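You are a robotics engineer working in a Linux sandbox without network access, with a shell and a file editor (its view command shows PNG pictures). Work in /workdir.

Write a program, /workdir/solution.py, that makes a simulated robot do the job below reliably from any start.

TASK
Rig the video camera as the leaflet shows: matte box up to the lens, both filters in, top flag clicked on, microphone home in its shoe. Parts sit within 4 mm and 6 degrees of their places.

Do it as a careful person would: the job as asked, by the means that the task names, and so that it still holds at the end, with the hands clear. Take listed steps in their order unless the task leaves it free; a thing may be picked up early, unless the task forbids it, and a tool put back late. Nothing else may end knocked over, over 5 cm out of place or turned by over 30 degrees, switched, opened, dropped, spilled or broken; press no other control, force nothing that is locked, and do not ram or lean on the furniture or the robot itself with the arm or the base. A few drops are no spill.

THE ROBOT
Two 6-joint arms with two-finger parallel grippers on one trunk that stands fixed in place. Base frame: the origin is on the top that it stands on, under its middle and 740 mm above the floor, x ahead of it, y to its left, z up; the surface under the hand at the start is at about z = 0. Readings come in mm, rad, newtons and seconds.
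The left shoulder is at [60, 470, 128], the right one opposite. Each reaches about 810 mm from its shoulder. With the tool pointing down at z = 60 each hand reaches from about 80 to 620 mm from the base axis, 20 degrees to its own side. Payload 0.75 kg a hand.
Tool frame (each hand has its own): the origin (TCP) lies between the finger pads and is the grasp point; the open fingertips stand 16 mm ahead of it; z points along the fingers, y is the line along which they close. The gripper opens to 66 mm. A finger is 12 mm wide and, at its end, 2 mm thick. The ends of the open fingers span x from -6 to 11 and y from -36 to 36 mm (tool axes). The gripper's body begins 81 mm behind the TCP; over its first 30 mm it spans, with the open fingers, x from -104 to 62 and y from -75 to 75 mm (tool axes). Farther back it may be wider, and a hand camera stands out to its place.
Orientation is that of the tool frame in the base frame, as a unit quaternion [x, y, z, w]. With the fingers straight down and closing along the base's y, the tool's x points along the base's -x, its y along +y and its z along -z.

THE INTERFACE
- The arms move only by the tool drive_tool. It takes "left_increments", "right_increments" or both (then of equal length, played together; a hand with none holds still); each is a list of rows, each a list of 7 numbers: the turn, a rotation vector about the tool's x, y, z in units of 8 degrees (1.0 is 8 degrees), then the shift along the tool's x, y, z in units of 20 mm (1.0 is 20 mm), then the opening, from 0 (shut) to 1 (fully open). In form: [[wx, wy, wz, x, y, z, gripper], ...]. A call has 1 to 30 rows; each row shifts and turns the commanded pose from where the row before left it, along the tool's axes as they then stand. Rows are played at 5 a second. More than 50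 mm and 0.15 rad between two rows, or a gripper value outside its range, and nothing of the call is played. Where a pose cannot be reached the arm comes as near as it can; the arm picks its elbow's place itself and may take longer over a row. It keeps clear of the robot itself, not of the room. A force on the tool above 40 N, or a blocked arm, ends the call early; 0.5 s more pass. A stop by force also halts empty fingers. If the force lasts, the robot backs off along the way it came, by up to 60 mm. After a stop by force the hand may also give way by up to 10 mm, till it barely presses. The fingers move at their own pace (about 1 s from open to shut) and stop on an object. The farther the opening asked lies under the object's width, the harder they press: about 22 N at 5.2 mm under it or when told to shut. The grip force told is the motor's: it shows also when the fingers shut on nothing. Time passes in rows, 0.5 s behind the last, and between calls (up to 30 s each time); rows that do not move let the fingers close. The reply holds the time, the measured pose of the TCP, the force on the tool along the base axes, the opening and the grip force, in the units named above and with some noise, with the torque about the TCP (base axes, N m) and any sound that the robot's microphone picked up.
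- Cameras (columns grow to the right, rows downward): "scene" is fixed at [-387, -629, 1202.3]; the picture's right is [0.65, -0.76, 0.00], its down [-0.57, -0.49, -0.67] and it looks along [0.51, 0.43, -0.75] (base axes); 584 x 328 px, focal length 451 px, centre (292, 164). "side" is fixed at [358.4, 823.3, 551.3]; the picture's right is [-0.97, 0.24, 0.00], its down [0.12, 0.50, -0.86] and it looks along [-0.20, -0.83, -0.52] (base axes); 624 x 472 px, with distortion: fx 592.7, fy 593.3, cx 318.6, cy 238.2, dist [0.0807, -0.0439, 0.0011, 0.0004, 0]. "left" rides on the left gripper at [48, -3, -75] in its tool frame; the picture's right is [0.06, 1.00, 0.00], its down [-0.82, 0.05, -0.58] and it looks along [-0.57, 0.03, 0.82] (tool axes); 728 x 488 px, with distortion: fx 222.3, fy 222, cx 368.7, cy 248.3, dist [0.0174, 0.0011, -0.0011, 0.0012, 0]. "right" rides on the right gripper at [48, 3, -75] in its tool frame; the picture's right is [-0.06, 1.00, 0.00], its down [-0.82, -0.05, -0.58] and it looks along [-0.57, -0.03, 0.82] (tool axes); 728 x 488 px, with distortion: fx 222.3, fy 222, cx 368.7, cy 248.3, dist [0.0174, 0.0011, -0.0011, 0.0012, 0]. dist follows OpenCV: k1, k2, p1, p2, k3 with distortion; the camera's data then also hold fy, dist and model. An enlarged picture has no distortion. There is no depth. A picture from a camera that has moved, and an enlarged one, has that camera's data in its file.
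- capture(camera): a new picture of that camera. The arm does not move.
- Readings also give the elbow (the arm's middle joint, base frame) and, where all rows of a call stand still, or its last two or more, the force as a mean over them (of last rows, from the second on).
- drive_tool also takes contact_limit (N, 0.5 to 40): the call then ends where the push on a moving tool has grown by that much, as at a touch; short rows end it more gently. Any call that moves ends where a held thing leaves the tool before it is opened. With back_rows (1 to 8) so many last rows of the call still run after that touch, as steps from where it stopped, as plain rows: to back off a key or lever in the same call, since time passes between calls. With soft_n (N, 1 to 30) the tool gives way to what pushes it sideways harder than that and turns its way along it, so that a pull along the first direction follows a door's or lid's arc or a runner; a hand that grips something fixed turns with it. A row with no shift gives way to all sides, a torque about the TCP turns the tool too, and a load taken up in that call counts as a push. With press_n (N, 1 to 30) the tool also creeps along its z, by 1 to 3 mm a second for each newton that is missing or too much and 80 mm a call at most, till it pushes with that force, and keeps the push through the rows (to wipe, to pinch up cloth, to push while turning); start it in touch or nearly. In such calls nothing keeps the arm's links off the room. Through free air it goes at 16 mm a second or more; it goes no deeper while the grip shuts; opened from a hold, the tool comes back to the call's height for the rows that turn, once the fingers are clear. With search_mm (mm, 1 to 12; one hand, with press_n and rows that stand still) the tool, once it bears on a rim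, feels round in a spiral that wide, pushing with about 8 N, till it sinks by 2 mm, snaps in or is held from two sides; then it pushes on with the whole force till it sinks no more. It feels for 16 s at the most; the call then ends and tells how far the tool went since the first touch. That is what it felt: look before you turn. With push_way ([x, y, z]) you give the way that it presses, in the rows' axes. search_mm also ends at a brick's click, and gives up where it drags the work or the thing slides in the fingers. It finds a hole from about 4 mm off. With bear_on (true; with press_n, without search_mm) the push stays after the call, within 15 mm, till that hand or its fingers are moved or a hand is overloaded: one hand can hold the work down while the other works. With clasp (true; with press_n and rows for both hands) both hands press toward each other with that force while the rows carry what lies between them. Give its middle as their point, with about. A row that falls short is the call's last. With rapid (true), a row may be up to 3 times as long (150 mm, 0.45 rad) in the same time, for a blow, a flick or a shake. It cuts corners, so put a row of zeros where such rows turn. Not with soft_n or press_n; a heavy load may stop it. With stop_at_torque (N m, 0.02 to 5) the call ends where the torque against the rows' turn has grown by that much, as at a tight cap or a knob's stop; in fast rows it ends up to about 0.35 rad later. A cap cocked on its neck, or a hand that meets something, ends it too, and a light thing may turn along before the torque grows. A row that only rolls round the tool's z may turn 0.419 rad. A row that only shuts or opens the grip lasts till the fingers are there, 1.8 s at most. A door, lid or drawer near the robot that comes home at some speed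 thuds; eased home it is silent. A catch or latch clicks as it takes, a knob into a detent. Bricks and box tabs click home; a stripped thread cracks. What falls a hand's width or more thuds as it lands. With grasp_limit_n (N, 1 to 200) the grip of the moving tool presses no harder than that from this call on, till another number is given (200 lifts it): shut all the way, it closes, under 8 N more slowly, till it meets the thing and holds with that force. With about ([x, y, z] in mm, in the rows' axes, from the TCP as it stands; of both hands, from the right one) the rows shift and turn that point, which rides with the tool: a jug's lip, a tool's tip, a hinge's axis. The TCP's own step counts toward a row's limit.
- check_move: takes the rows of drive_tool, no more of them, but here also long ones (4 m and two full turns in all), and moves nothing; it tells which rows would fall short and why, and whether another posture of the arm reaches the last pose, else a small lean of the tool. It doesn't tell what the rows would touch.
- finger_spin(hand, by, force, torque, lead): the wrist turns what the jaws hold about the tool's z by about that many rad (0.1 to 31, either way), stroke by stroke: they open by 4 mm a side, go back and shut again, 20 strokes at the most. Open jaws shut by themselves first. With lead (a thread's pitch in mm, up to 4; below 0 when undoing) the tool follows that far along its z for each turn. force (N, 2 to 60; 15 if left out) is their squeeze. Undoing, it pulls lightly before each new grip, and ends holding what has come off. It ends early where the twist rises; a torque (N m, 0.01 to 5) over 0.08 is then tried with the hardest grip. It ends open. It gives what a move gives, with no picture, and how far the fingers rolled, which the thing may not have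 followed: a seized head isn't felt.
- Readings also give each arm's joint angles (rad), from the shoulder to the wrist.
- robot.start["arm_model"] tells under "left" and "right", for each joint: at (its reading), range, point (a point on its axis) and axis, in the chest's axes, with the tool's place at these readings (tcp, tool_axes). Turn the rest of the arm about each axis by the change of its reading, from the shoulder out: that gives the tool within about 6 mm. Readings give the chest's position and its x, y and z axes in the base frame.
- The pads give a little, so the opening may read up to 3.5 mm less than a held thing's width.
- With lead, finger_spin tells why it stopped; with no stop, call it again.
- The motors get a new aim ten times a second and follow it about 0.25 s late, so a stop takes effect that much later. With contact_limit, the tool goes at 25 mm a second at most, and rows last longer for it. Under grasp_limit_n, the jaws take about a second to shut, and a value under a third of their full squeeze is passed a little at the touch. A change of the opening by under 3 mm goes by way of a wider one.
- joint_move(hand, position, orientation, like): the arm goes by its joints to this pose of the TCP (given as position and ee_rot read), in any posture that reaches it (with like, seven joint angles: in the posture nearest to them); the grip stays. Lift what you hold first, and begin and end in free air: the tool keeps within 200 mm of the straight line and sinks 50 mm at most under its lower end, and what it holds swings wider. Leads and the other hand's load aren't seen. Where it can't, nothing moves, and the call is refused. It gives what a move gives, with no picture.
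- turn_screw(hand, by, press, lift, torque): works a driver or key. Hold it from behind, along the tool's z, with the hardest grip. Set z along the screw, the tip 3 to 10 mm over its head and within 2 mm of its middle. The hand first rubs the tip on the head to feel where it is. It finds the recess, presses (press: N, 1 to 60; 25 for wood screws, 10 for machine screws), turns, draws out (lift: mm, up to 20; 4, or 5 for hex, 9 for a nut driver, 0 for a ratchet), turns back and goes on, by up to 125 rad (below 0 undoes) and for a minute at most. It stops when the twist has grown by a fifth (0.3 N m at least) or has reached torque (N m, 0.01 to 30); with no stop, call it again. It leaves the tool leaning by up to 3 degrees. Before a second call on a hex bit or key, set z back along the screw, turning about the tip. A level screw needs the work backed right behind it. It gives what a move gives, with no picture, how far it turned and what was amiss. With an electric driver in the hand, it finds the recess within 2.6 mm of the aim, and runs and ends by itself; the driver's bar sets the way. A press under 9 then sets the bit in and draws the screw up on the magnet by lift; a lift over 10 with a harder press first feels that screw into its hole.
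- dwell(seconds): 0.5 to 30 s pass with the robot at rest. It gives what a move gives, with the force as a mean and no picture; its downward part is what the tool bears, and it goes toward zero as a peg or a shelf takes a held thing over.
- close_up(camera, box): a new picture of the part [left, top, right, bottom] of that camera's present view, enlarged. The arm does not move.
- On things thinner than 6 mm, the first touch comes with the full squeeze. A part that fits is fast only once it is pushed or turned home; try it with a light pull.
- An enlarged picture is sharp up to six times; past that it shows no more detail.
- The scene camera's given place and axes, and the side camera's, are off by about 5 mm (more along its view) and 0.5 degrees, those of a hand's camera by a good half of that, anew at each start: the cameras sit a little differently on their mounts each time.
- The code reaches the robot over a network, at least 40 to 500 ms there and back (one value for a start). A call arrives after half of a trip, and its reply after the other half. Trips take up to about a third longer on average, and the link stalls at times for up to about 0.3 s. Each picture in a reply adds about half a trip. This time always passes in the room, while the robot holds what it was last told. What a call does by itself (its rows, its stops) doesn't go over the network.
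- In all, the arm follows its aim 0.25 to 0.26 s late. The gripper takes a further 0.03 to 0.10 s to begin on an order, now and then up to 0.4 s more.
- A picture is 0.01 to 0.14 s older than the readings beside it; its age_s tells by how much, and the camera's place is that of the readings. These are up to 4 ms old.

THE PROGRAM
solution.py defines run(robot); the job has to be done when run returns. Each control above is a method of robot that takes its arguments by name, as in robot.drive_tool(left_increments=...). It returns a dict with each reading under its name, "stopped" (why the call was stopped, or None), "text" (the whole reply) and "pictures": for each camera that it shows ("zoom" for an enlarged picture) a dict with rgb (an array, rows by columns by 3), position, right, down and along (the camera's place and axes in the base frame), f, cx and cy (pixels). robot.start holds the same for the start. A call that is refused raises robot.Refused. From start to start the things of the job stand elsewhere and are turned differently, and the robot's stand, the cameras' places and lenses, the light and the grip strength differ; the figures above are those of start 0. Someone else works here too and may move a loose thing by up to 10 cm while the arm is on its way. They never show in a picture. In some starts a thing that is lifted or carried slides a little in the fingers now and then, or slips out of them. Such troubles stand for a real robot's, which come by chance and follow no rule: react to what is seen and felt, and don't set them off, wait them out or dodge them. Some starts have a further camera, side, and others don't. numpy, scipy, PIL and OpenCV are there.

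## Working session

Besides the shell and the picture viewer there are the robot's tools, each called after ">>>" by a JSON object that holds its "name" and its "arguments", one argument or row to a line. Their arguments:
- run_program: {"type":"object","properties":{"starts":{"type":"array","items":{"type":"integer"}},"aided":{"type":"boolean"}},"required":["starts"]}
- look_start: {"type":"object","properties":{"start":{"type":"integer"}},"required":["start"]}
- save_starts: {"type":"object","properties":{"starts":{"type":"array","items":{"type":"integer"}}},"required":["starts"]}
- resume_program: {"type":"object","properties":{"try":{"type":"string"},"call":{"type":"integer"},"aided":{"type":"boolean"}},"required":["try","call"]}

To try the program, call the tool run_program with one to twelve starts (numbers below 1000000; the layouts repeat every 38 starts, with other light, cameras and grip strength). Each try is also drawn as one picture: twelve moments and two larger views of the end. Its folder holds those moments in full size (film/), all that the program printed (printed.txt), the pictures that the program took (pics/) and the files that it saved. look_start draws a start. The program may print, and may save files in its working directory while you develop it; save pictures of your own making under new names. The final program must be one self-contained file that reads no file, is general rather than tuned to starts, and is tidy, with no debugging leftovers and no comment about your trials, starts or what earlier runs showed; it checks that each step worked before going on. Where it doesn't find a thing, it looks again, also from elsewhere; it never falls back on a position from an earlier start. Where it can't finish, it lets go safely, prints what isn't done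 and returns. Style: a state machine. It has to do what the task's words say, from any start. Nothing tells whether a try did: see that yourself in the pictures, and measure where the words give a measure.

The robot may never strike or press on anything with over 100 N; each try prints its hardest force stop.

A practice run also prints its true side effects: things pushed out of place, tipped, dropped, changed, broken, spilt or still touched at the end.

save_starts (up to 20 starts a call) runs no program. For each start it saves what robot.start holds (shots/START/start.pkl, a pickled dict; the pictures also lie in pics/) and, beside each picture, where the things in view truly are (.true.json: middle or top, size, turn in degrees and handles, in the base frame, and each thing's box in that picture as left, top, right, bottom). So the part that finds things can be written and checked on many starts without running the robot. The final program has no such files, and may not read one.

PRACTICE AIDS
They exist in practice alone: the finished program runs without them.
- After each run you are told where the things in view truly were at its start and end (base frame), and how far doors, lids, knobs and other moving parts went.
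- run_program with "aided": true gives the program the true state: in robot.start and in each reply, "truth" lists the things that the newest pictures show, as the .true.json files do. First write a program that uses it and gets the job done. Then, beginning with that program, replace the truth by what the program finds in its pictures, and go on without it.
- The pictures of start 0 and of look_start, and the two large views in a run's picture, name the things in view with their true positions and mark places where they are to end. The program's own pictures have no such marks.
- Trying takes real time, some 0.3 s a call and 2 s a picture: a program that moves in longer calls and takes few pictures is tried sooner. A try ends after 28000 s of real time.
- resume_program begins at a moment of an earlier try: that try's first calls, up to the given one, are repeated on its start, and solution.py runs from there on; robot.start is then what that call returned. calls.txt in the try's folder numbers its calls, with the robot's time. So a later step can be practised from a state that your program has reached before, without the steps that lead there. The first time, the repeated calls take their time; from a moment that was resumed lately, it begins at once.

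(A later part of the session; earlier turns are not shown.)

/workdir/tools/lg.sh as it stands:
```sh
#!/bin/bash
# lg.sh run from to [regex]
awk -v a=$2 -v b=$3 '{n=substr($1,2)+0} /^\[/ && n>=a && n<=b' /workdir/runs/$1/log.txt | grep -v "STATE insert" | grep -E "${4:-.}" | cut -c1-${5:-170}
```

```bash
cd /workdir; cat src/f_world.py src/c_models.py
```

```text
# ---------------------------------------------------------------- estimate

class Fit:
    """The pose T of a shape in a camera's frame that best matches a picture's edges, near a guess."""

    def __init__(self, picture, shape, guess, covariance, blockers):
        self.picture, self.shape, self.guess, self.blockers = picture, shape, guess, blockers
        self.stiffness = np.linalg.inv(covariance)
        self.T, self.information, self.merit = guess, np.zeros((6, 6)), -np.inf
        self.quality = self.count = self.share = self.surprise = 0
        for start in self.candidates(guess, np.linalg.cholesky(covariance)):
            self.refine(start)

    def fair(self):
        """Whether enough edges agree; the farther from the guess, the more it takes."""
        return self.quality > 0.55 and self.count > 24 + 3 * min(self.surprise, 20)

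    def candidates(self, T, root):
        """A few rough poses, from a random search that narrows step by step."""
        sight = Sight(self.picture, self.shape, T, self.blockers, most=220)
        self.count = len(sight)
        if len(sight) < 12:
            return []
        random = np.random.default_rng(0)
        flow = sight.flow @ root
        power, modes = np.linalg.eigh(np.einsum('nik,nil->kl', flow, flow) / len(sight))
        pixels = np.sqrt(np.maximum(power, 1e-9))
        flow = np.float32(flow @ modes).reshape(-1, 6).T
        z = random.normal(size=(3000 if pixels[-1] > 8 else 600, 6)) * np.where(pixels > 0.7, 1.3, 0.5)
        z[0] = 0
        wide = pixels[-1] > 20
        for slack in [s for s in (16, 8, 4, 2) if s <= max(2, pixels[-1]) and not (wide and s == 2)]:
            for _ in range(3):
                uv = sight.uv + (z @ flow).reshape(len(z), -1, 2)
                score = self.picture.closeness(uv, sight.normal, slack) @ sight.weight / sight.weight.sum()
                z = z[np.argsort(0.003 * (z * z).sum(1) - score)]
                leaders = z[distinct(z[:300] * pixels, 0.8 * slack, 14)]
                jitter = random.normal(size=(36 * len(leaders), 6)) * np.minimum(0.6, 0.5 * slack / pixels)
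                z = np.vstack([leaders, np.repeat(leaders, 36, 0) + jitter])
        poses = [T @ nudge(root @ modes @ leader) for leader in leaders[distinct(leaders * pixels, 3, 3)]]
        if wide:
            narrow = root @ modes * np.minimum(0.8, 7 / pixels)
            return [closer for rough in poses[:2] for closer in self.candidates(rough, narrow)[:2]]
        return poses

    def refine(self, T):
        for width in (3.0, 1.8, 1.2):
            sight = Sight(self.picture, self.shape, T, self.blockers)
            if len(sight) < 12:
                return
            where, clear = self.picture.crossings(sight.uv, sight.normal, int(2 * width) + 3)
            n, J = np.arange(len(sight)), sight.across
            gone, step = offset(inv(self.guess) @ T), np.zeros(6)
            for _ in range(4):
                agree = clear * np.exp(-0.5 * ((where - (J @ step)[:, None]) / np.hypot(width, sight.blur)[:, None]) ** 2)
                pick = agree.argmax(1)
                weight = agree[n, pick] * sight.precision
                information = J.T @ (J * weight[:, None])
                step = np.linalg.solve(information + self.stiffness, J.T @ (weight * where[n, pick]) - self.stiffness @ gone)
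            T = T @ nudge(step)
        quality = agree[n, pick] @ sight.weight / sight.weight.sum()
        surprise = (gone + step) @ self.stiffness @ (gone + step)
        merit = quality - 0.002 * surprise - 2 / len(sight)
        if merit > self.merit:
            self.T, self.information, self.merit = T, information, merit
            self.quality, self.count, self.share, self.surprise = quality, len(sight), sight.share, surprise


def distinct(points, apart, most):
    """The numbers of the first points that each lie that far from all earlier chosen ones."""
    chosen, free = [], np.ones(len(points), bool)
    while free.any() and len(chosen) < most:
        chosen.append(free.argmax())
        free &= norm(points - points[chosen[-1]]) > apart
    return chosen


def seen_from(C, blockers):
    back = inv(C)
    return [(shape, back @ T, grow) for shape, T, grow in blockers]


class World:
    """One Kalman filter over the poses of things and cameras and the errors of the arms' readings."""

    OFFSET = np.array([1.2, 0.8, 1.0, 4.0, 2.0, 2.0]) * DEG
    PLAY = np.array([0.06, 0.06, 0.08, 0.25, 0.15, 0.25]) * DEG
    SAG = np.array([0.4, 0.5, 0.4]) * DEG
    FOOTING = np.array([3.0, 3.0, 1.5])

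    def __init__(self, arms):
        self.arms = arms
        self.value, self.slot, self.parent, self.P = {}, {}, {}, np.zeros((0, 0))
        self.posture = {hand: arm.q for hand, arm in arms.items()}
        for hand in arms:
            self.put(hand, np.zeros(18), np.r_[self.OFFSET, self.PLAY, self.SAG, self.FOOTING])
        for name in SHAPES:
            self.put(name, IN_STAND.get(name, np.eye(4)), spread6((0.7, 0.7, 0.3), (0.2, 1.5, 0.7)),
                     'stand' if name in IN_STAND else None)
        self.lost = set(SHAPES) - set(IN_STAND)
        self.bench = np.array([(-1e3, -1e3), (1e3, 1e3)])

    def put(self, name, value, spread, parent=None):
        if name not in self.slot:
            self.slot[name] = len(self.P) + np.arange(len(spread))
            self.P = np.pad(self.P, (0, len(spread)))
        k = self.slot[name]
        self.P[k, :] = self.P[:, k] = 0
        self.P[k, k] = np.square(spread)
        self.value[name], self.parent[name] = value if name in self.arms else nudge(offset(value)), parent

    def state(self):
        return {name: value.copy() for name, value in self.value.items()}, dict(self.parent), self.P.copy()

    def restore(self, state):
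        self.value, self.parent, self.P = state

    def loosen(self, name, spread, about=np.eye(4)):
        """Allows that a thing has moved by so much in the frame `about`, which is given in its own."""
        root = adjoint(about) * spread
        self.P[np.ix_(self.slot[name], self.slot[name])] += root @ root.T

    def unsettle(self, name, mm=5.0, degrees=5.0):
        """Allows that a thing has shifted where it is, and what it stands on has shifted on the table."""
        root = self.root(name)
        if root in SHAPES:
            self.loosen(root, spread6((mm, mm, 0), (0, 0, degrees)), pose(self.value[root][:3, :3].T, SHAPES[root].middle))
        if root != name:
            self.loosen(name, spread6(mm, degrees), shift(*SHAPES[name].middle))

    def attach(self, name, parent):
        T, G = self.relation(name, parent)
        F = np.eye(len(self.P))
        F[self.slot[name]] = G
        self.P = F @ self.P @ F.T
        self.value[name], self.parent[name] = nudge(offset(T)), parent

    def things(self):
        """The things whose places are known."""
        return [name for name in SHAPES if self.root(name) not in self.lost]

    def root(self, name):
        return self.root(self.parent[name]) if self.parent[name] else name

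    def follow_arms(self):
        """The play in the joints changes as they move."""
        for hand, arm in self.arms.items():
            keep = np.exp(-0.02 - abs(arm.q - self.posture[hand]).max() / 0.25)
            self.posture[hand] = arm.q
            k = self.slot[hand][6:12]
            self.value[hand][6:12] *= keep
            self.P[k, :] *= keep
            self.P[:, k] *= keep
            self.P[k, k] += (1 - keep ** 2) * self.PLAY ** 2

    @staticmethod
    def joint_errors(q):
        """How the true joint angles differ from those read, per unit of each error term."""
        upper, fore, tool = np.sin([q[1] + 0.2, q[1] + q[2], q[1] + q[2] + q[4] * np.cos(q[3])])
        sag = np.zeros((6, 3))
        sag[[1, 2, 4], [0, 1, 2]] = 0.7 * upper + 0.5 * fore + 0.1 * tool - 0.6, fore + 0.2 * tool - 0.9, tool
        return np.c_[np.eye(6), np.eye(6), sag, np.zeros((6, 3))]

    def hand_frames(self, hand, q):
        T, axes, points = self.arms[hand].frames(q + self.joint_errors(q) @ self.value[hand])
        footing = self.value[hand][15:]
        return shift(*footing) @ T, axes, points + footing

    def joints_for(self, hand, T):
        """The joint readings at which the hand truly has the pose T."""
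        q = self.arms[hand].inverse(shift(*-self.value[hand][15:]) @ T)
        return q - self.joint_errors(q - self.value[hand][:6]) @ self.value[hand]

    def locate(self, name):
        """A frame's pose, and how it moves, in its own axes, with the filter's state."""
        if name is None:
            return np.eye(4), np.zeros((6, len(self.P)))
        if name in self.arms:
            q = self.arms[name].q
            T, axes, points = self.hand_frames(name, q)
            own = np.r_[np.cross(points, axes).T, axes.T] @ self.joint_errors(q)
            own[:3, 15:] = np.eye(3)
            J = np.zeros((6, len(self.P)))
            J[:, self.slot[name]] = adjoint(inv(T)) @ own
            return T, J
        T, J = self.locate(self.parent[name])
        J = adjoint(inv(self.value[name])) @ J
        J[:, self.slot[name]] += np.eye(6)
        return T @ self.value[name], J

    def relation(self, name, frame):
        (A, JA), (B, JB) = self.locate(name), self.locate(frame)
        T = inv(B) @ A
        return T, JA - adjoint(inv(T)) @ JB

    def where(self, name, frame=None):
        return self.relation(name, frame)[0]

    def covariance(self, name, frame):
        G = self.relation(name, frame)[1]
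        return G @ self.P @ G.T + np.diag(spread6(0.01, 0.005) ** 2)

    def correct(self, name, frame, T, information):
        """Takes in that the thing has the pose T in the frame, with the given information matrix."""
        moved = np.zeros(len(self.P))
        for _ in range(3):
            now, G = self.relation(name, frame)
            gain = self.P @ G.T @ information @ np.linalg.inv(np.eye(6) + G @ self.P @ G.T @ information)
            step = gain @ (offset(inv(now) @ T) + G @ moved) - moved
            moved += step
            for key, value in self.value.items():
                d = step[self.slot[key]]
                self.value[key] = value + d if key in self.arms else value @ nudge(d)
        self.P = self.P - gain @ G @ self.P
        self.P = (self.P + self.P.T) / 2

    def ground(self, name):
        """Takes in that a thing whose lowest point is near the table lies on it."""
        T, points = self.where(name), SHAPES[name].points
        lowest = points[apply(T, points)[:, 2].argmin()]
        height, rise = apply(T, lowest)[2], np.r_[T[2, :3], np.cross(lowest, T[2, :3])]
        if height < 5:
            self.correct(name, None, shift(z=-height) @ T, np.outer(rise, rise))

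    def limbs(self, hand, q):
        shoulder, elbow, wrist = self.hand_frames(hand, q)[2][1:4]
        found = [(PEDESTAL, shift(*shoulder))]
        for a, b in ((shoulder, elbow), (elbow, wrist)):
            u, v = spokes(unit(b - a), 4)[:2]
            found.append((LIMB, pose(np.c_[u, v, unit(b - a)], a)))
        return found

    def shape(self, name):
        return hand_shape(round(self.arms[name].gap)) if name in self.arms else SHAPES[name]

    def blockers(self, name, camera, absent=None):
        """All that may stand between a camera and a thing: shapes, poses and margins."""
        found = [(TRUNK, np.eye(4), 6.0)]
        for hand in sorted(set(self.arms) - {absent}):
            found += [(shape, T, 6.0) for shape, T in self.limbs(hand, self.arms[hand].q)]
            if hand != name:
                found.append((self.shape(hand), self.where(hand), 0.7 if camera == hand else 2.0))
        return found + [(SHAPES[other], self.where(other), 0.0 if other in ('stand', 'box') else 0.3)
                        for other in self.things() if other != name]

    def fit(self, picture, eye, name, extra=0.0, within=1e3 * np.eye(6)):
        """Fits a thing as far from its estimate as the doubt and `extra` allow, but not much beyond `within`."""
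        shape = self.shape(name)
        slack, bound = (adjoint(shift(*shape.middle)) @ root for root in (np.diag(spread6(0.5, 0.4) + extra), within))
        covariance = 2 * self.covariance(name, eye) + slack @ slack.T
        covariance = np.linalg.inv(np.linalg.inv(covariance) + np.linalg.inv(bound @ bound.T))
        blockers = seen_from(self.where(eye), self.blockers(name, self.parent[eye]))
        return Fit(picture, shape, self.where(name, eye), covariance, blockers)

    def absorb(self, fit, eye, name):
        """Takes a fit in, less the pull of its guess, and with no more trust than the models deserve."""
        H = fit.information + 1e-4 * fit.stiffness
        gone = offset(inv(fit.guess) @ fit.T)
        T = fit.T @ nudge(np.linalg.solve(H + 0.3 * fit.stiffness, fit.stiffness @ gone))
        middle = fit.shape.middle
        root = np.c_[adjoint(shift(*middle)) * spread6(0.08, 0.05), np.r_[0.003 * (inv(T)[:3, 3] - middle), 0, 0, 0]]
        self.correct(name, eye, T, np.linalg.inv(np.linalg.inv(H) + root @ root.T))


# ------------------------------------------------------------------ models
# Each thing's x points the way the lens does, and its origin lies under its middle.

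def rig_shape():
    s = Shape()
    s.block((-125.1, 79.7), (-55, 55), (2, 13), 'steel', 1.4, 0.6)
    s.block((-100, -20.3), (-44.7, 44.7), (13, 55.3), 'black', 1.5)
    s.block((-85, -36), (-28, 28), (55.3, 79.5), 'steel', 1.2, 0.3)
    s.block((-110.35, -10.35), (-40, 40), (79.5, 167.9), 'grey', 4.9)
    s.turned((0, 0, 122.55), X, [(-10.35, 29.4), (57.8, 29.4), (59.05, 27.85)], 'black')
    for x in (21.5, 24.3):
        s.ring((x, 0, 122.55), X, 29.4, np.pi / 2, weight=2, owner=len(s.planes) - 1)
    s.ring((59.05, 0, 122.55), X, 23.05)
    s.ring((-25.1, -40, 146.7), -Y, 7.2)
    s.outline([(-102.5, -40, 113), (-42.3, -40, 113), (-42.3, -40, 155.6), (-102.5, -40, 155.6)], -Y)
    for side in (-1, 1):
        s.turned((0, 30.1 * side, 37.2), X, [(-20.3, 7.5), (122.85, 7.5), (125, 6)], 'steel')
        s.block((-77.4, -47.4), (10.6 * side, 13.45 * side), (167.9, 171.9), 'steel', 0.4)
        s.block((-75.4, -47.4), (7 * side, 13.45 * side), (171.9, 175), 'steel', 0.4)
    s.block((-47.4, -43.4), (-13.45, 13.45), (167.9, 175), 'steel', 0.4)
    return s.done()


def box_shape():
    s = Shape()
    wide, slot, floor, top = 46, 37.9, 59.85, 141.85
    s.block((-27.95, 11.9), (-wide, wide), (0, 31.85), 'black')
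    s.block((-25.9, -0.15), (-15.8, 15.8), (31.85, 54.9), 'black', 1.3)
    for side in (-1, 1):
        s.ring((-27.95, 30.1 * side, 15.85), -X, 7.9, weight=2)
        s.ring((11.9, 30.1 * side, 15.85), X, 7.9, weight=2)
        s.block((-28, 1.6), (slot * side, wide * side), (floor, top), 'black', 0.65)
        s.block((1.6, 28), (43.05 * side, wide * side), (57.9, 137), 'black', 0.65)
        s.block((-15.3, -11.1), (30.2 * side, slot * side), (floor, top), 'black', 0.65, 0.5)
        s.turned((17, 12 * side, 0), Z, [(top, 2.95), (148.85, 2.95), (150, 1.8)], 'steel')
        s.line((1.6, wide * side, floor), (1.6, wide * side, top), side * Y)
        s.line((-28, slot * side, floor), (-28, slot * side, top), -X)
    s.line((1.6, -wide, top), (1.6, wide, top), Z, weight=2)
    for xs in ((-28, -24.1), (-2.45, 1.6)):
        s.block(xs, (-slot, slot), (125.85, top), 'black', 0.65)
        s.block(xs, (-slot, slot), (floor, 75.9), 'black', 0.65)
        for side in (-1, 1):
            s.block(xs, (25 * side, slot * side), (75.9, 125.85), 'black', 0.65)
    s.block((-28, 1.6), (-wide, wide), (54.9, floor), 'black', 0.65)
    s.block((1.6, 28), (-wide, wide), (54.9, 57.9), 'black', 0.65)
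    s.block((1.6, 28), (-wide, wide), (137, top), 'black', 0.65)
    return s.done()


def filter_shape(colour, side):
    s = Shape()
    s.block((-4, 4), (-37, 37), (0, 12), colour, 1.15)
    s.block((-4, 4), (-37, 37), (67.9, 81.9), colour, 1.15)
    s.block((-4, 4), (-37, -28), (12, 67.9), colour, 1.15)
    s.block((-4, 4), (28, 37), (12, 67.9), colour, 1.15)
    s.block((-1, 1), (-28, 28), (12, 67.9), 'glass')
    s.block((-4, 4), (8 * side, 34.05 * side), (81.9, 106), colour, 2.1)
    return s.done()


def stand_shape():
    s = Shape()
    s.block((-55, 55), (-52, 52), (0, 29.9), 'wood')
    for x in (-24, 24):
        s.outline([(x - 5, -38.1, 29.9), (x + 5, -38.1, 29.9), (x + 5, 38.1, 29.9), (x - 5, 38.1, 29.9)], Z)
    return s.done()


def flag_shape():
    s = Shape()
    s.block((-35.5, -17.5), (-21, 21), (0, 15.9), 'grey')
    half = [(-17.5, 46.05), (28.7, 55.05), (32.3, 54.45), (34.9, 52.15), (35.8, 49.05)]
    s.plate([(x, -y) for x, y in half] + half[::-1], (0, 1.8), 'black')
    for y, (z, out) in itertools.product((-12.1, 12.1), ((0, -Z), (15.9, Z))):
        s.outline([(-30, y - 3.47, z), (-23, y - 3.47, z), (-23, y + 3.47, z), (-30, y + 3.47, z)], out, 2)
    return s.done()


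def mic_shape():
    s = Shape()
    s.block((-6.1, 17.9), (-10, 10), (0, 3.4), 'black', 0.4)
    s.block((-2.1, 13.85), (-5.95, 5.95), (3.4, 22), 'black', 0.6)
    s.turned((0, 0, 30), X, [(-39.35, 10.25), (-38.25, 11.5), (0.85, 11.5)], 'black')
    s.turned((0, 0, 30), X, [(0.85, 11.9), (3.9, 14), (34.85, 14), (41, 11)], 'orange')
    return s.done()


def leaflet_shape():
    s = Shape()
    face = np.array([(-210, -96, 1), (210, -96, 1), (210, 53, 265), (-210, 53, 265)])
    out = unit(np.cross(face[1] - face[0], face[2] - face[1]))
    s.hull([*face, *(face - 3 * out)], 'paper')
    s.hull([(x, y, z) for x in (-200, 200) for y, z in ((-90, 0), (96, 0), (20, 195))], 'paper')
    s.outline(face, out, 2)
    return s.done()


@functools.lru_cache(None)
def hand_shape(gap, padding=0):
    """The gripper in its tool frame, with its body padded; its edges are those that its own camera sees."""
    s = Shape()
    tip = [(-1.35, 0, 15), (8.25, 0, 15), (-1.35, 2.5, 15), (8.25, 2.5, 15)]
    knuckle = [(-22.7, 5.8, -45), (20.7, 5.8, -45), (-22.7, 27.5, -45), (20.7, 27.5, -45)]
    for side in (-1, 1):
        def placed(points):
            return (np.array(points) + [0, gap / 2, 0]) * [1, side, 1]
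        s.hull(placed(tip + knuckle))
        s.hull(placed([*knuckle, *corners((-26, 26), (6, 40), (-42, -84))]))
        for a, b in (((-1.35, 0, 15), (-22.7, 5.8, -45)), ((8.25, 0, 14.9), (-1.35, 0, 15)),
                     ((8.25, 2.55, 14.9), (15.5, 17.1, -20)), ((4.1, 2.6, -12), (7.85, 4.35, -30))):
            s.line(*placed([a, b]), unit([1, -0.5 * side, -1]), weight=2)
    for spans in (((-30, 25), (-75, 75), (-118, -84)), ((-38, 30), (-38, 38), (-225, -118)),
                  ((-114, -38), (-26, 26), (-165, -98)), ((25, 66), (-16, 16), (-105, -86))):
        s.hull(corners(*np.add(spans, (-padding, padding))))
    return s.done()


def post_shape(*lengths):
    """Round bars, each given by its ends and its radius."""
    s = Shape()
    for a, b, radius in lengths:
        along = np.subtract(b, a)
        s.turned(a, unit(along), [(0, radius), (norm(along), radius)], 'black', 0)
    return s.done()


SHAPES = {'rig': rig_shape(), 'box': box_shape(), 'stand': stand_shape(), 'flag': flag_shape(), 'mic': mic_shape(),
          'red': filter_shape('red', -1), 'blue': filter_shape('blue', 1), 'leaflet': leaflet_shape()}
LIMB = post_shape((-35 * Z, 335 * Z, 48))
PEDESTAL = post_shape((-128 * Z, -115 * Z, 110), (-115 * Z, -45 * Z, 70), (-45 * Z, 20 * Z, 50))
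TRUNK = post_shape((0 * Z, 60 * Z, 48), (60 * Z, 105 * Z, 38), ((-14, 0, 100), (-168, 0, 564), 22),
                   ((-168, 0, 564), (-168, 0, 720), 22), ((-130, -50, 665), (-130, 50, 665), 35))

# Where each part belongs: on what, and where in the frame of that.
PLACES = {'box': ('rig', shift(87.05, 0, 21.35)),
          'red': ('box', shift(-19.65, 0, 60.85)),
          'blue': ('box', shift(-6.8, 0, 60.85)),
          'flag': ('box', shift(43.5, 0, 141.85)),
          'mic': ('rig', shift(-65.3, 0, 168.1))}
# The table's near right and far left corners, from the rig in its middle; walls meet at the far one.
BENCH = np.array([(-370, -590), (390, 590)])
LENS_FRONT = (59.05, 0, 135)
IN_STAND = {'red': shift(24, 0, 8), 'blue': shift(-24, 0, 8)}
TITLES = {'rig': 'video camera', 'box': 'matte box', 'red': 'red filter', 'blue': 'blue filter', 'flag': 'top flag',
          'mic': 'microphone', 'stand': 'filter stand', 'leaflet': 'leaflet'}
```

```bash
cd /workdir; cat runs/027_start79/calls.txt | head -70 | cut -c1-140; tools/lg.sh 027_start79 30 75 | head -50; cat tools/mont.py
```

```text
1 1.5 s joint_move
2 5.3 s drive_tool
3 6.3 s joint_move
4 9.5 s drive_tool
5 9.8 s capture
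6 11.1 s close_up
7 11.9 s capture
8 13.0 s close_up
9 14.0 s close_up
10 15.1 s capture
11 17.5 s close_up
12 18.6 s capture
13 19.3 s close_up
14 20.2 s capture
15 20.9 s capture
16 22.0 s close_up
17 23.0 s close_up
18 24.0 s capture
19 25.0 s close_up
20 25.8 s capture
21 26.8 s close_up
22 27.6 s close_up
23 28.5 s capture
24 29.2 s close_up
25 30.2 s capture
26 30.9 s capture
27 33.0 s close_up
28 34.3 s capture
29 35.3 s close_up
30 36.3 s close_up
31 38.5 s drive_tool
32 38.8 s capture
33 39.5 s capture
34 40.2 s capture
35 41.1 s close_up
36 42.3 s close_up
37 44.7 s drive_tool
38 44.9 s capture
39 45.7 s capture
40 46.4 s capture
41 47.4 s close_up
42 50.9 s drive_tool
43 51.1 s capture
44 51.9 s close_up
45 55.1 s drive_tool
46 55.5 s close_up
47 56.2 s close_up
48 57.2 s close_up
49 58.1 s close_up
50 59.3 s check_move
51 63.0 s drive_tool
52 63.3 s close_up
53 67.4 s drive_tool
54 67.8 s close_up
55 71.6 s drive_tool
56 71.9 s close_up
57 74.1 s drive_tool
58 75.7 s drive_tool
59 77.5 s drive_tool
60 77.8 s close_up
61 82.8 s drive_tool
62 83.2 s close_up
63 83.9 s close_up
64 89.7 s drive_tool
65 90.0 s close_up
66 90.8 s close_up
67 92.8 s drive_tool
68 93.1 s close_up
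69 93.8 s close_up
70 102.8 s drive_tool
[46 55s]   fit left rig q0.76 n600 s1 (-1.5 -15.0 5.7 | -0.1 -0.3 -1.9) 
[47 55s]   fit left rig q0.84 n418 s0 (-0.3 -0.1 -0.0 | 0.0 -0.0 0.0) 
[47 55s]   fit left stand q0.60 n120 s15 (19.0 7.5 -0.5 | 0.1 -0.1 -0.1) 
[47 55s]   fit left stand q0.97 n103 s33 (44.6 7.5 -0.6 | 0.2 0.4 -0.5) WIDE
[47 55s]   fit left mic q0.88 n111 s4 (-9.8 5.2 0.8 | -0.7 0.1 0.2) 
[47 55s]   fit left blue q0.90 n22 s0 (0.3 0.1 0.0 | 0.0 0.4 0.1) 
[48 55s]   fit right rig q0.82 n497 s1 (-1.5 5.9 1.8 | 0.3 0.5 -0.4) 
[49 55s]   fit right rig q0.75 n344 s0 (-0.3 -0.1 -0.5 | 0.1 0.0 -0.2) 
[49 55s]   fit right box q0.91 n129 s1 (-0.5 0.8 -1.0 | 0.1 -0.0 0.3) 
[49 55s]   fit right flag q0.94 n179 s1 (0.2 -0.4 -0.3 | -0.3 0.0 -0.1) 
[49 55s] STATE choose None
[49 55s] STATE plan box
[50 55s] PLAN [50] +Z0(37,-242,75) ? r56 lean0 >fit
[50 55s] STATE approach box
[52 63s]   fit right box q0.75 n600 s3 (-3.0 -0.6 2.6 | -0.1 0.1 -0.1) 
[54 67s]   fit right box q0.74 n600 s1 (0.1 0.6 1.0 | 0.1 -0.0 -0.0) 
[56 72s]   fit right box q0.69 n600 s0 (0.1 0.1 0.6 | -0.0 0.0 -0.0) 
[58 76s]  trim (-0.1 1.6 0.1 | -0.0 -0.0 -0.1) 2 (0.8 0.8 -0.0 | -0.1 0.3 0.1)
[58 76s] STATE grasp box
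[60 78s]   fit right box q0.71 n600 s0 (0.3 0.4 0.5 | 0.1 0.4 -0.0) 
[60 78s] STATE lift box right gap 55.50 (0.5 0.1 0.4 | -0.5 0.2 0.0)
[62 83s]   fit right box q0.70 n600 s0 (0.1 -0.1 0.1 | -0.1 -0.1 0.0) 
[62 83s] STATE carry box right gap 55.50 (0.5 0.1 0.5 | -0.4 0.3 0.0)
[63 83s]   fit left rig q0.77 n600 s0 (-1.0 0.4 -0.5 | -0.1 0.1 0.1) 
[65 90s]   fit right box q0.66 n600 s0 (-0.0 0.1 0.0 | 0.0 0.1 0.1) 
[66 90s]   fit right box q0.71 n600 s0 (0.1 0.1 -0.1 | 0.1 -0.0 0.1) 
[66 90s]   fit right rig q0.76 n592 s0 (0.1 -1.4 -0.2 | -0.4 -0.0 0.2) 
[68 93s]   fit right box q0.68 n600 s0 (-0.0 -0.0 0.0 | -0.0 0.0 -0.0) 
[69 93s]   fit right box q0.69 n600 s0 (0.0 0.1 -0.1 | 0.1 -0.0 0.1) 
[69 93s]   fit right rig q0.74 n600 s0 (-0.2 -0.0 0.2 | -0.2 0.2 -0.1) 
[69 93s] STATE observe box right gap 55.50 (0.4 -0.0 0.5 | -0.4 0.1 0.1)
[72 104s]   fit right box q0.69 n600 s0 (0.1 0.0 -0.1 | 0.0 0.0 -0.0) 
[72 104s]   fit right rig q0.75 n600 s0 (-0.1 -0.1 0.1 | -0.1 0.0 -0.0) 
[73 104s]   fit left rig q0.84 n542 s13 (0.7 8.9 19.7 | -0.3 -2.8 -0.1) 
[73 104s]   fit left box q0.85 n319 s3 (0.0 -0.3 -1.3 | -0.3 0.0 0.2) 
[73 104s]  err d-15.6 (81.5 -2.2 -2.2 | -0.2 -0.3 0.1) grip (0.5 -0.1 -0.1 | -0.4 0.3 0.2) b0 lag0.0
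[75 108s]   fit right box q0.70 n600 s1 (0.0 0.4 0.6 | 0.2 -0.1 -0.0) 
[75 108s]   fit right rig q0.75 n600 s1 (-0.0 -0.6 -0.5 | -0.1 -0.0 0.0) 
import sys
from PIL import Image, ImageDraw
import numpy as np
def mont(files,out,cols=3,scale=1.0,gamma=1.0,label=True):
    ims=[(Image.open(f).convert('RGB') if isinstance(f,str) else Image.fromarray(f)) for f in files]
    w=max(i.width for i in ims);h=max(i.height for i in ims)
    w2,h2=int(w*scale),int(h*scale)
    rows=(len(ims)+cols-1)//cols
    W=Image.new('RGB',(w2*cols,h2*rows))
    for k,i in enumerate(ims):
        if gamma!=1: i=Image.fromarray((255*(np.asarray(i)/255.)**gamma).astype('uint8'))
        i=i.resize((int(i.width*scale),int(i.height*scale)),Image.LANCZOS)
        if label: ImageDraw.Draw(i).text((3,3),files[k].split('/')[-1] if isinstance(files[k],str) else str(k),fill=(255,255,0))
        W.paste(i,(w2*(k%cols),h2*(k//cols)))
    W.save(out)
if __name__=='__main__':
    out,cols,scale,gamma=sys.argv[1],int(sys.argv[2]),float(sys.argv[3]),float(sys.argv[4])
    mont(sys.argv[5:],out,cols,scale,gamma)
```

```bash
cd /workdir; P=runs/027_start79/pics; ls $P | sed -n 60,100p | grep png | tr '\n' ' '; python3 tools/mont.py view/a.png 3 0.8 1 $P/014_scene.png $P/015_zoom.png $P/025_side.png $P/026_zoom.png $P/051_zoom.png $P/052_zoom.png
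```

```text
033_zoom.png 036_left.png 037_left.png 038_left.png 039_zoom.png 040_zoom.png 043_right.png 044_right.png 045_right.png 046_zoom.png 049_left.png 050_zoom.png 053_zoom.png 054_zoom.png 055_zoom.png 056_zoom.png 060_zoom.png 062_zoom.png 065_zoom.png 070_zoom.png 073_zoom.png Traceback (most recent call last):
  File "/workdir/tools/mont.py", line 18, in <module>
    mont(sys.argv[5:],out,cols,scale,gamma)
    ~~~~^^^^^^^^^^^^^^^^^^^^^^^^^^^^^^^^^^^
  File "/workdir/tools/mont.py", line 5, in mont
    ims=[(Image.open(f).convert('RGB') if isinstance(f,str) else Image.fromarray(f)) for f in files]
          ~~~~~~~~~~^^^
    fp = builtins.open(filename, "rb")
FileNotFoundError: [Errno 2] No such file or directory: 'runs/027_start79/pics/051_zoom.png'
```

```bash
cd /workdir; P=runs/027_start79/pics; python3 tools/mont.py view/a.png 3 0.7 1 $P/014_scene.png $P/015_zoom.png $P/025_side.png $P/026_zoom.png $P/036_left.png $P/049_left.png $P/050_zoom.png $P/054_zoom.png $P/046_zoom.png
```

```text
(no output)
```

View /workdir/view/a.png

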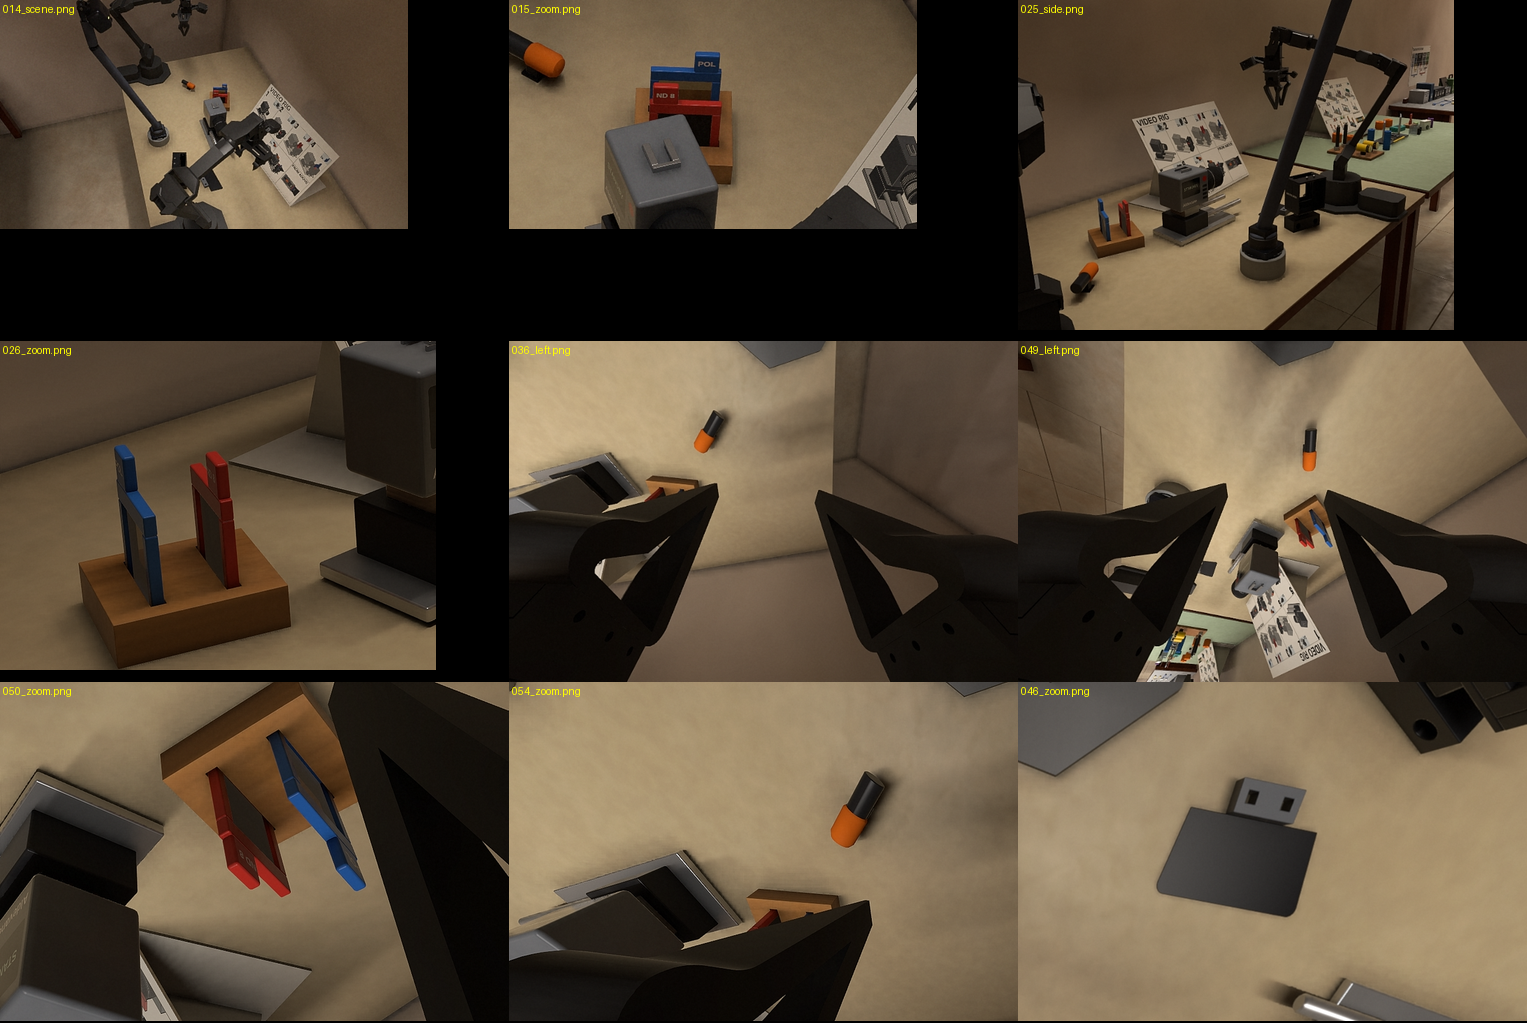

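```bash
cd /workdir; cat tools/rec.py tools/dev.py tools/replay.py tools/ed.py; cat src/d_image.py
```

```text
import sys;sys.path.insert(0,'/workdir/tools')
from dev import *
from PIL import Image
class Rec:
    def __init__(s,d):
        s.d=d=glob.glob('/workdir/runs/'+d)[0];s.S,s.calls,s.fits=pickle.load(open(d+'/log.pkl','rb'))
        files=sorted((f for f in glob.glob(d+'/pics/*.png') if '/000_' not in f[len(d):]),key=lambda f:int(f.split('/')[-1].split('_')[0]))
        s.F=dict(zip([i+1 for i,c in enumerate(s.calls) if c[2]['pictures']],files));s.L=open(d+'/log.txt').read().split('\n')
        s.states=[(int(l[1:].split()[0]),*l.split()[3:5]) for l in s.L if 'STATE' in l]
    def pic(s,c): return Picture({**list(s.calls[c-1][2]['pictures'].values())[0],'rgb':np.asarray(Image.open(s.F[c]).convert('RGB'))})
    def state(s,c): return [x[1:] for x in s.states if x[0]<c][-1]
    def at(s,c): return {f['name']:f for f in s.fits[::-1] if f['call']==c}
def blockers(f): return [({**SHAPES,'LIMB':LIMB,'PEDESTAL':PEDESTAL,'TRUNK':TRUNK}.get(k) or hand_shape(k),T,g) for k,T,g in f['blockers']]
def six(d):
    if np.ndim(d)==2: d=offset(d)
    return '('+' '.join(f'{x:.1f}' for x in d[:3])+' | '+' '.join(f'{x/DEG:.1f}' for x in d[3:])+')'
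def refit(pic,f,mm=1.5,deg=1,T=None):
    sh=SHAPES[f['name']];r=adjoint(shift(*sh.middle))*spread6(mm,deg)
    return Fit(pic,sh,f['T'] if T is None else T,r@r.T,blockers(f))
import os
os.environ['OMP_NUM_THREADS']='1';os.environ['OPENBLAS_NUM_THREADS']='1'
import glob,json,pickle,time,sys
for _f in sorted(glob.glob('/workdir/src/*.py')): exec(compile(open(_f).read(),_f,'exec'))
sys.path.insert(0,'/workdir/tools')
from mont import mont
np.set_printoptions(suppress=True,precision=2,linewidth=200)
TRUE={'video camera':'rig','matte box':'box','red filter':'red','blue filter':'blue','top flag':'flag','orange microphone':'mic','filter stand':'stand','leaflet':'leaflet'}
def truepose(t): return pose(rot(Z*t['yaw']*DEG),[t['centre'][0],t['centre'][1],t['foot_top_z'][0]])
def truth(s):
    th={}
    for f in glob.glob(f'/workdir/shots/{s%38}/pics/*.true.json'):
        for t in json.load(open(f))['things']: th[TRUE[t['name']]]=truepose(t)
    return th
def start(s): return pickle.load(open(f'/workdir/shots/{s}/start.pkl','rb'))
def campose(p):
    R=np.c_[p['right'],p['down'],p['along']];u,_,v=np.linalg.svd(R);return pose(u@v,p['position'])
def overlay(pic,shape,T,blockers=(),im=None,col=(0,255,0),gamma=.6,k=1):
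    if im is None:
        im=np.uint8(255*(pic.rgb/255)**gamma)
        if k!=1: im=cv2.resize(im,None,fx=k,fy=k,interpolation=cv2.INTER_CUBIC)
    s=Sight(pic,shape,T,blockers,spacing=4/k)
    for u,v in (s.uv+.5)*k-.5:
        im[int(round(v)),int(round(u))]=col
    return im

Arm.allows=lambda s,*q: True
def load_world(d,call=None):
    S=pickle.load(open(glob.glob('/workdir/runs/'+d)[0]+'/snaps.pkl','rb'));W,A=pickle.loads(S[max(k for k in S if call is None or k<=call)])
    w=World.__new__(World);w.__dict__=W;w.arms={}
    for h in A: w.arms[h]=Arm.__new__(Arm);w.arms[h].__dict__=A[h]
    return w
def true_world(s):
    from types import SimpleNamespace as NS
    r=NS(start=start(s));w=World({h:Arm(r,h) for h in OTHER});v=Vision(r,w)
    for n,T in truth(s).items():
        if n in IN_STAND: w.put(n,IN_STAND[n],spread6(1,1),'stand')
        else: w.put(n,T,spread6(1,1));w.lost.discard(n)
    w.bench=w.where("rig")[:2,3]+BENCH
    return w,v
# replay.py run from to name camera : writes a solution.py that repeats those calls and shows the truth between them
import sys,pickle
S,calls,fits=pickle.load(open(f'/workdir/runs/{sys.argv[1]}/log.pkl','rb'))
C=[(c[0],c[1]) for c in calls[int(sys.argv[2]):int(sys.argv[3])]]
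open('/workdir/solution.py','w').write(f'''C={C!r}
def run(robot):
    for n,k in [(None,None)]+C:
        if n: r=getattr(robot,n)(**k);print(n,[(a,r[a]) for a in r if a.endswith(('position','force','gap')) and a[0] in [x[0] for x in k]])
        r=robot.capture(camera={sys.argv[5]!r});print([(t['centre'],t['tilt'],t['yaw']) for t in r['truth'] if {sys.argv[4]!r} in t['name']])
''')
def sub(f,*pairs):
    p='/workdir/'+f;s=open(p).read()
    for a,b in zip(pairs[::2],pairs[1::2]):
        assert s.count(a)==1,(f,s.count(a),a)
        s=s.replace(a,b)
    open(p,'w').write(s)
def cut(f,a,b,new):
    p='/workdir/'+f;s=open(p).read()
    assert s.count(a)==1,(f,s.count(a),a)
    i=s.index(a);j=s.index(b,i) if b else len(s)
    open(p,'w').write(s[:i]+new+s[j:])
# ---------------------------------------------------------------- pictures

class Lens:
    """How a camera maps points to pixels."""

    def __init__(self, f, size=(600, 600), centre=(300, 300), dist=np.zeros(5)):
        self.width, self.height = size
        self.f, self.centre, self.dist = f * np.ones(2), np.array(centre, float), np.array(dist, float)

    def bend(self, xy):
        k1, k2, p1, p2, k3 = self.dist
        x, y = xy[..., 0], xy[..., 1]
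        r2 = np.minimum(x * x + y * y, 4.5)
        radial = 1 + r2 * (k1 + r2 * (k2 + r2 * k3))
        return np.stack([x * radial + 2 * p1 * x * y + p2 * (r2 + 2 * x * x),
                         y * radial + 2 * p2 * x * y + p1 * (r2 + 2 * y * y)], -1)

    def project(self, P):
        xy = np.clip(P[..., :2] / np.maximum(P[..., 2:], 1e-3), -50, 50)
        return (self.bend(xy) if self.dist.any() else xy) * self.f + self.centre

    def rays(self, uv):
        seen = (np.asarray(uv, float) - self.centre) / self.f
        xy = seen.copy()
        for _ in range(6):
            xy += seen - self.bend(xy)
        return np.concatenate([xy, np.ones_like(xy[..., :1])], -1)

    def inside(self, uv, margin=3):
        return ((uv >= margin) & (uv <= [self.width - 1 - margin, self.height - 1 - margin])).all(-1)


def tone(rgb):
    """Brightness on a scale that brings out edges in the dark."""
    return 60 * np.log(rgb + 40)


class Picture(Lens):
    """A picture with its edge finding."""

    BINS = 12

    def __init__(self, data):
        self.rgb = np.asarray(data['rgb'], np.float32)
        super().__init__([data['f'], data.get('fy', data['f'])], self.rgb.shape[1::-1],
                         (data['cx'] - 0.5, data['cy'] - 0.5), data.get('dist', np.zeros(5)))
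        self.cache = {}

    def edge_maps(self, slack):
        """For each direction, how near (on the scale of slack pixels) each place is to an edge that runs that way."""
        cell = 1 if slack < 3 else 2
        if ('ridges', cell) not in self.cache:
            self.cache['ridges', cell] = self.ridges(cell)
        if slack not in self.cache:
            strength, angle = self.cache['ridges', cell]
            maps = np.zeros((self.BINS,) + strength.shape, np.float32)
            for k in range(self.BINS):
                runs = abs((angle - np.pi * k / self.BINS + np.pi / 2) % np.pi - np.pi / 2) < 0.3
                for level in (1.0, 2.5):
                    far = cv2.distanceTransform(np.uint8(~(runs & (strength > level))), cv2.DIST_L2, 3)
                    maps[k] += 0.5 * np.exp(-0.5 * np.minimum(far * (cell / slack), 9) ** 2)
                maps[k] -= 0.7 * cv2.blur(maps[k], (int(12 * slack / cell) | 1,) * 2)
            maps[:, [0, -1]] = maps[:, :, [0, -1]] = 0.1
            self.cache[slack] = maps
        return self.cache[slack], cell

    def ridges(self, cell):
        smooth = cv2.GaussianBlur(tone(self.rgb), (0, 0), 0.5 + 0.5 * cell)[::cell, ::cell]
        gx, gy = (cv2.Scharr(smooth, cv2.CV_32F, *d) / 32 for d in ((1, 0), (0, 1)))
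        xx, yy, xy = (gx * gx).sum(2), (gy * gy).sum(2), (gx * gy).sum(2)
        size, angle = np.sqrt(xx + yy), 0.5 * np.arctan2(2 * xy, xx - yy)
        v, u = np.indices(size.shape, np.float32)
        crest = np.ones(size.shape, bool)
        for side in (1, -1):
            crest &= size >= cv2.remap(size, u + side * np.cos(angle), v + side * np.sin(angle), cv2.INTER_LINEAR)
        floor = cv2.medianBlur(np.uint8(np.minimum(size * 40, 255)), 21) / np.float32(40)
        return crest * size / (0.7 + 2.2 * np.minimum(floor, 1.5)), angle

    def closeness(self, uv, normal, slack):
        """Edge support for points uv (..., n, 2) whose edges have the given normals."""
        maps, cell = self.edge_maps(slack)
        k = np.rint(np.arctan2(normal[..., 1], normal[..., 0]) * self.BINS / np.pi).astype(int) % self.BINS
        u = np.clip(uv[..., 0] / cell + 0.5, 0, maps.shape[2] - 1).astype(int)
        v = np.clip(uv[..., 1] / cell + 0.5, 0, maps.shape[1] - 1).astype(int)
        return maps[k, v, u]

    def crossings(self, uv, normal, reach):
        """The three clearest edges across each point's normal: their distances in pixels and their clearness, 0 to 1."""
        steps = np.arange(-reach - 4, reach + 5)
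        tangent = normal[:, ::-1] * [1, -1]
        profile = 0
        for aside in (-2.4, -1.2, 0, 1.2, 2.4):
            at = np.float32((uv + aside * tangent)[:, None] + steps[:, None] * normal[:, None])
            profile = profile + cv2.remap(self.rgb, at, None, cv2.INTER_LINEAR, borderMode=cv2.BORDER_REPLICATE) / 5
        slope, contrast = (norm(2 * (p[:, 3:-1] - p[:, 1:-3]) + p[:, 4:] - p[:, :-4]) / 8 for p in (profile, tone(profile)))
        left, mid, right = slope[:, :-2], slope[:, 1:-1], slope[:, 2:]
        noise = 0.45 + 1.8 * np.minimum(np.percentile(contrast, 30, axis=1, keepdims=True), 0.8)
        size = np.where((mid >= left) & (mid > right) & (contrast[:, 1:-1] > noise), contrast[:, 1:-1], 0)
        where = steps[3:-3] + 0.5 * (right - left) / np.maximum(2 * mid - left - right, 1e-6)
        best = np.argsort(-size, 1)[:, :3]
        size, where = np.take_along_axis(size, best, 1), np.take_along_axis(where, best, 1)
        clear = np.clip((size / noise - 1) / 1.5, 0, 1) * np.sqrt(size / np.maximum(size[:, :1], 1e-6))
        return np.where(size > 0, where, 0), clear


class Sight:
    """The edge points of a shape as one picture should show them, with how they move as the shape does."""

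    def __init__(self, picture, shape, T, blockers=(), most=600, spacing=3.5):
        eye = inv(T)[:3, 3]
        P, rim, facing = shape.contour(eye)
        k, P, rim = np.flatnonzero(facing), P[facing], rim[facing]
        C = apply(T, P)
        uv = picture.project(C)
        run = picture.project(C + 0.1 * shape.rows[k, 3:6] @ T[:3, :3].T) - uv
        lot = (k * 0.618034) % 1 / np.clip(norm(run) * 10 * shape.STEP / spacing, 1e-6, 1.0)
        in_frame = picture.inside(uv) & (C[:, 2] > 20)
        keep = in_frame & (lot < 1)
        keep &= lot < 2.5 * most / max(keep.sum(), 1)
        keep[keep] = shape.unhidden(eye, k[keep], P[keep])
        open_to_view = keep.sum()
        for other, B, grow in blockers:
            keep[keep] = other.hit(inv(B)[:3, 3], apply(inv(B), C[keep] - (0.5 + grow) * unit(C[keep])), grow) > 1
        self.share = keep.sum() / max(open_to_view, 1) * in_frame.sum() / max(len(k), 1)
        if keep.sum() > most:
            keep &= lot < np.sort(lot[keep])[most]
        self.index, self.points, self.rim, self.uv = k[keep], P[keep], rim[keep], uv[keep]
        self.normal = unit(run[keep])[:, ::-1] * [1, -1]
        self.scale = picture.f[0] / C[keep, 2]
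        self.weight = shape.rows[self.index, 11] * np.where(self.rim, 1.0, 0.5)
        self.blur = np.where(self.rim, 0.08, 0.1 + 0.5 * shape.rows[self.index, 10]) * self.scale
        edge = shape.rows[self.index, 13].astype(int)
        self.precision = self.weight / (0.3 + 0.5 * np.bincount(edge)[edge] * (0.04 + self.blur ** 2))
        slide = np.stack([picture.project(C[keep] + 0.01 * T[:3, i]) - self.uv for i in range(3)], -1) * 100
        self.flow = np.concatenate([slide, np.cross(self.points[:, None], slide)], -1)
        self.across = np.einsum('ni,nij->nj', self.normal, self.flow)

    def __len__(self):
        return len(self.uv)
```

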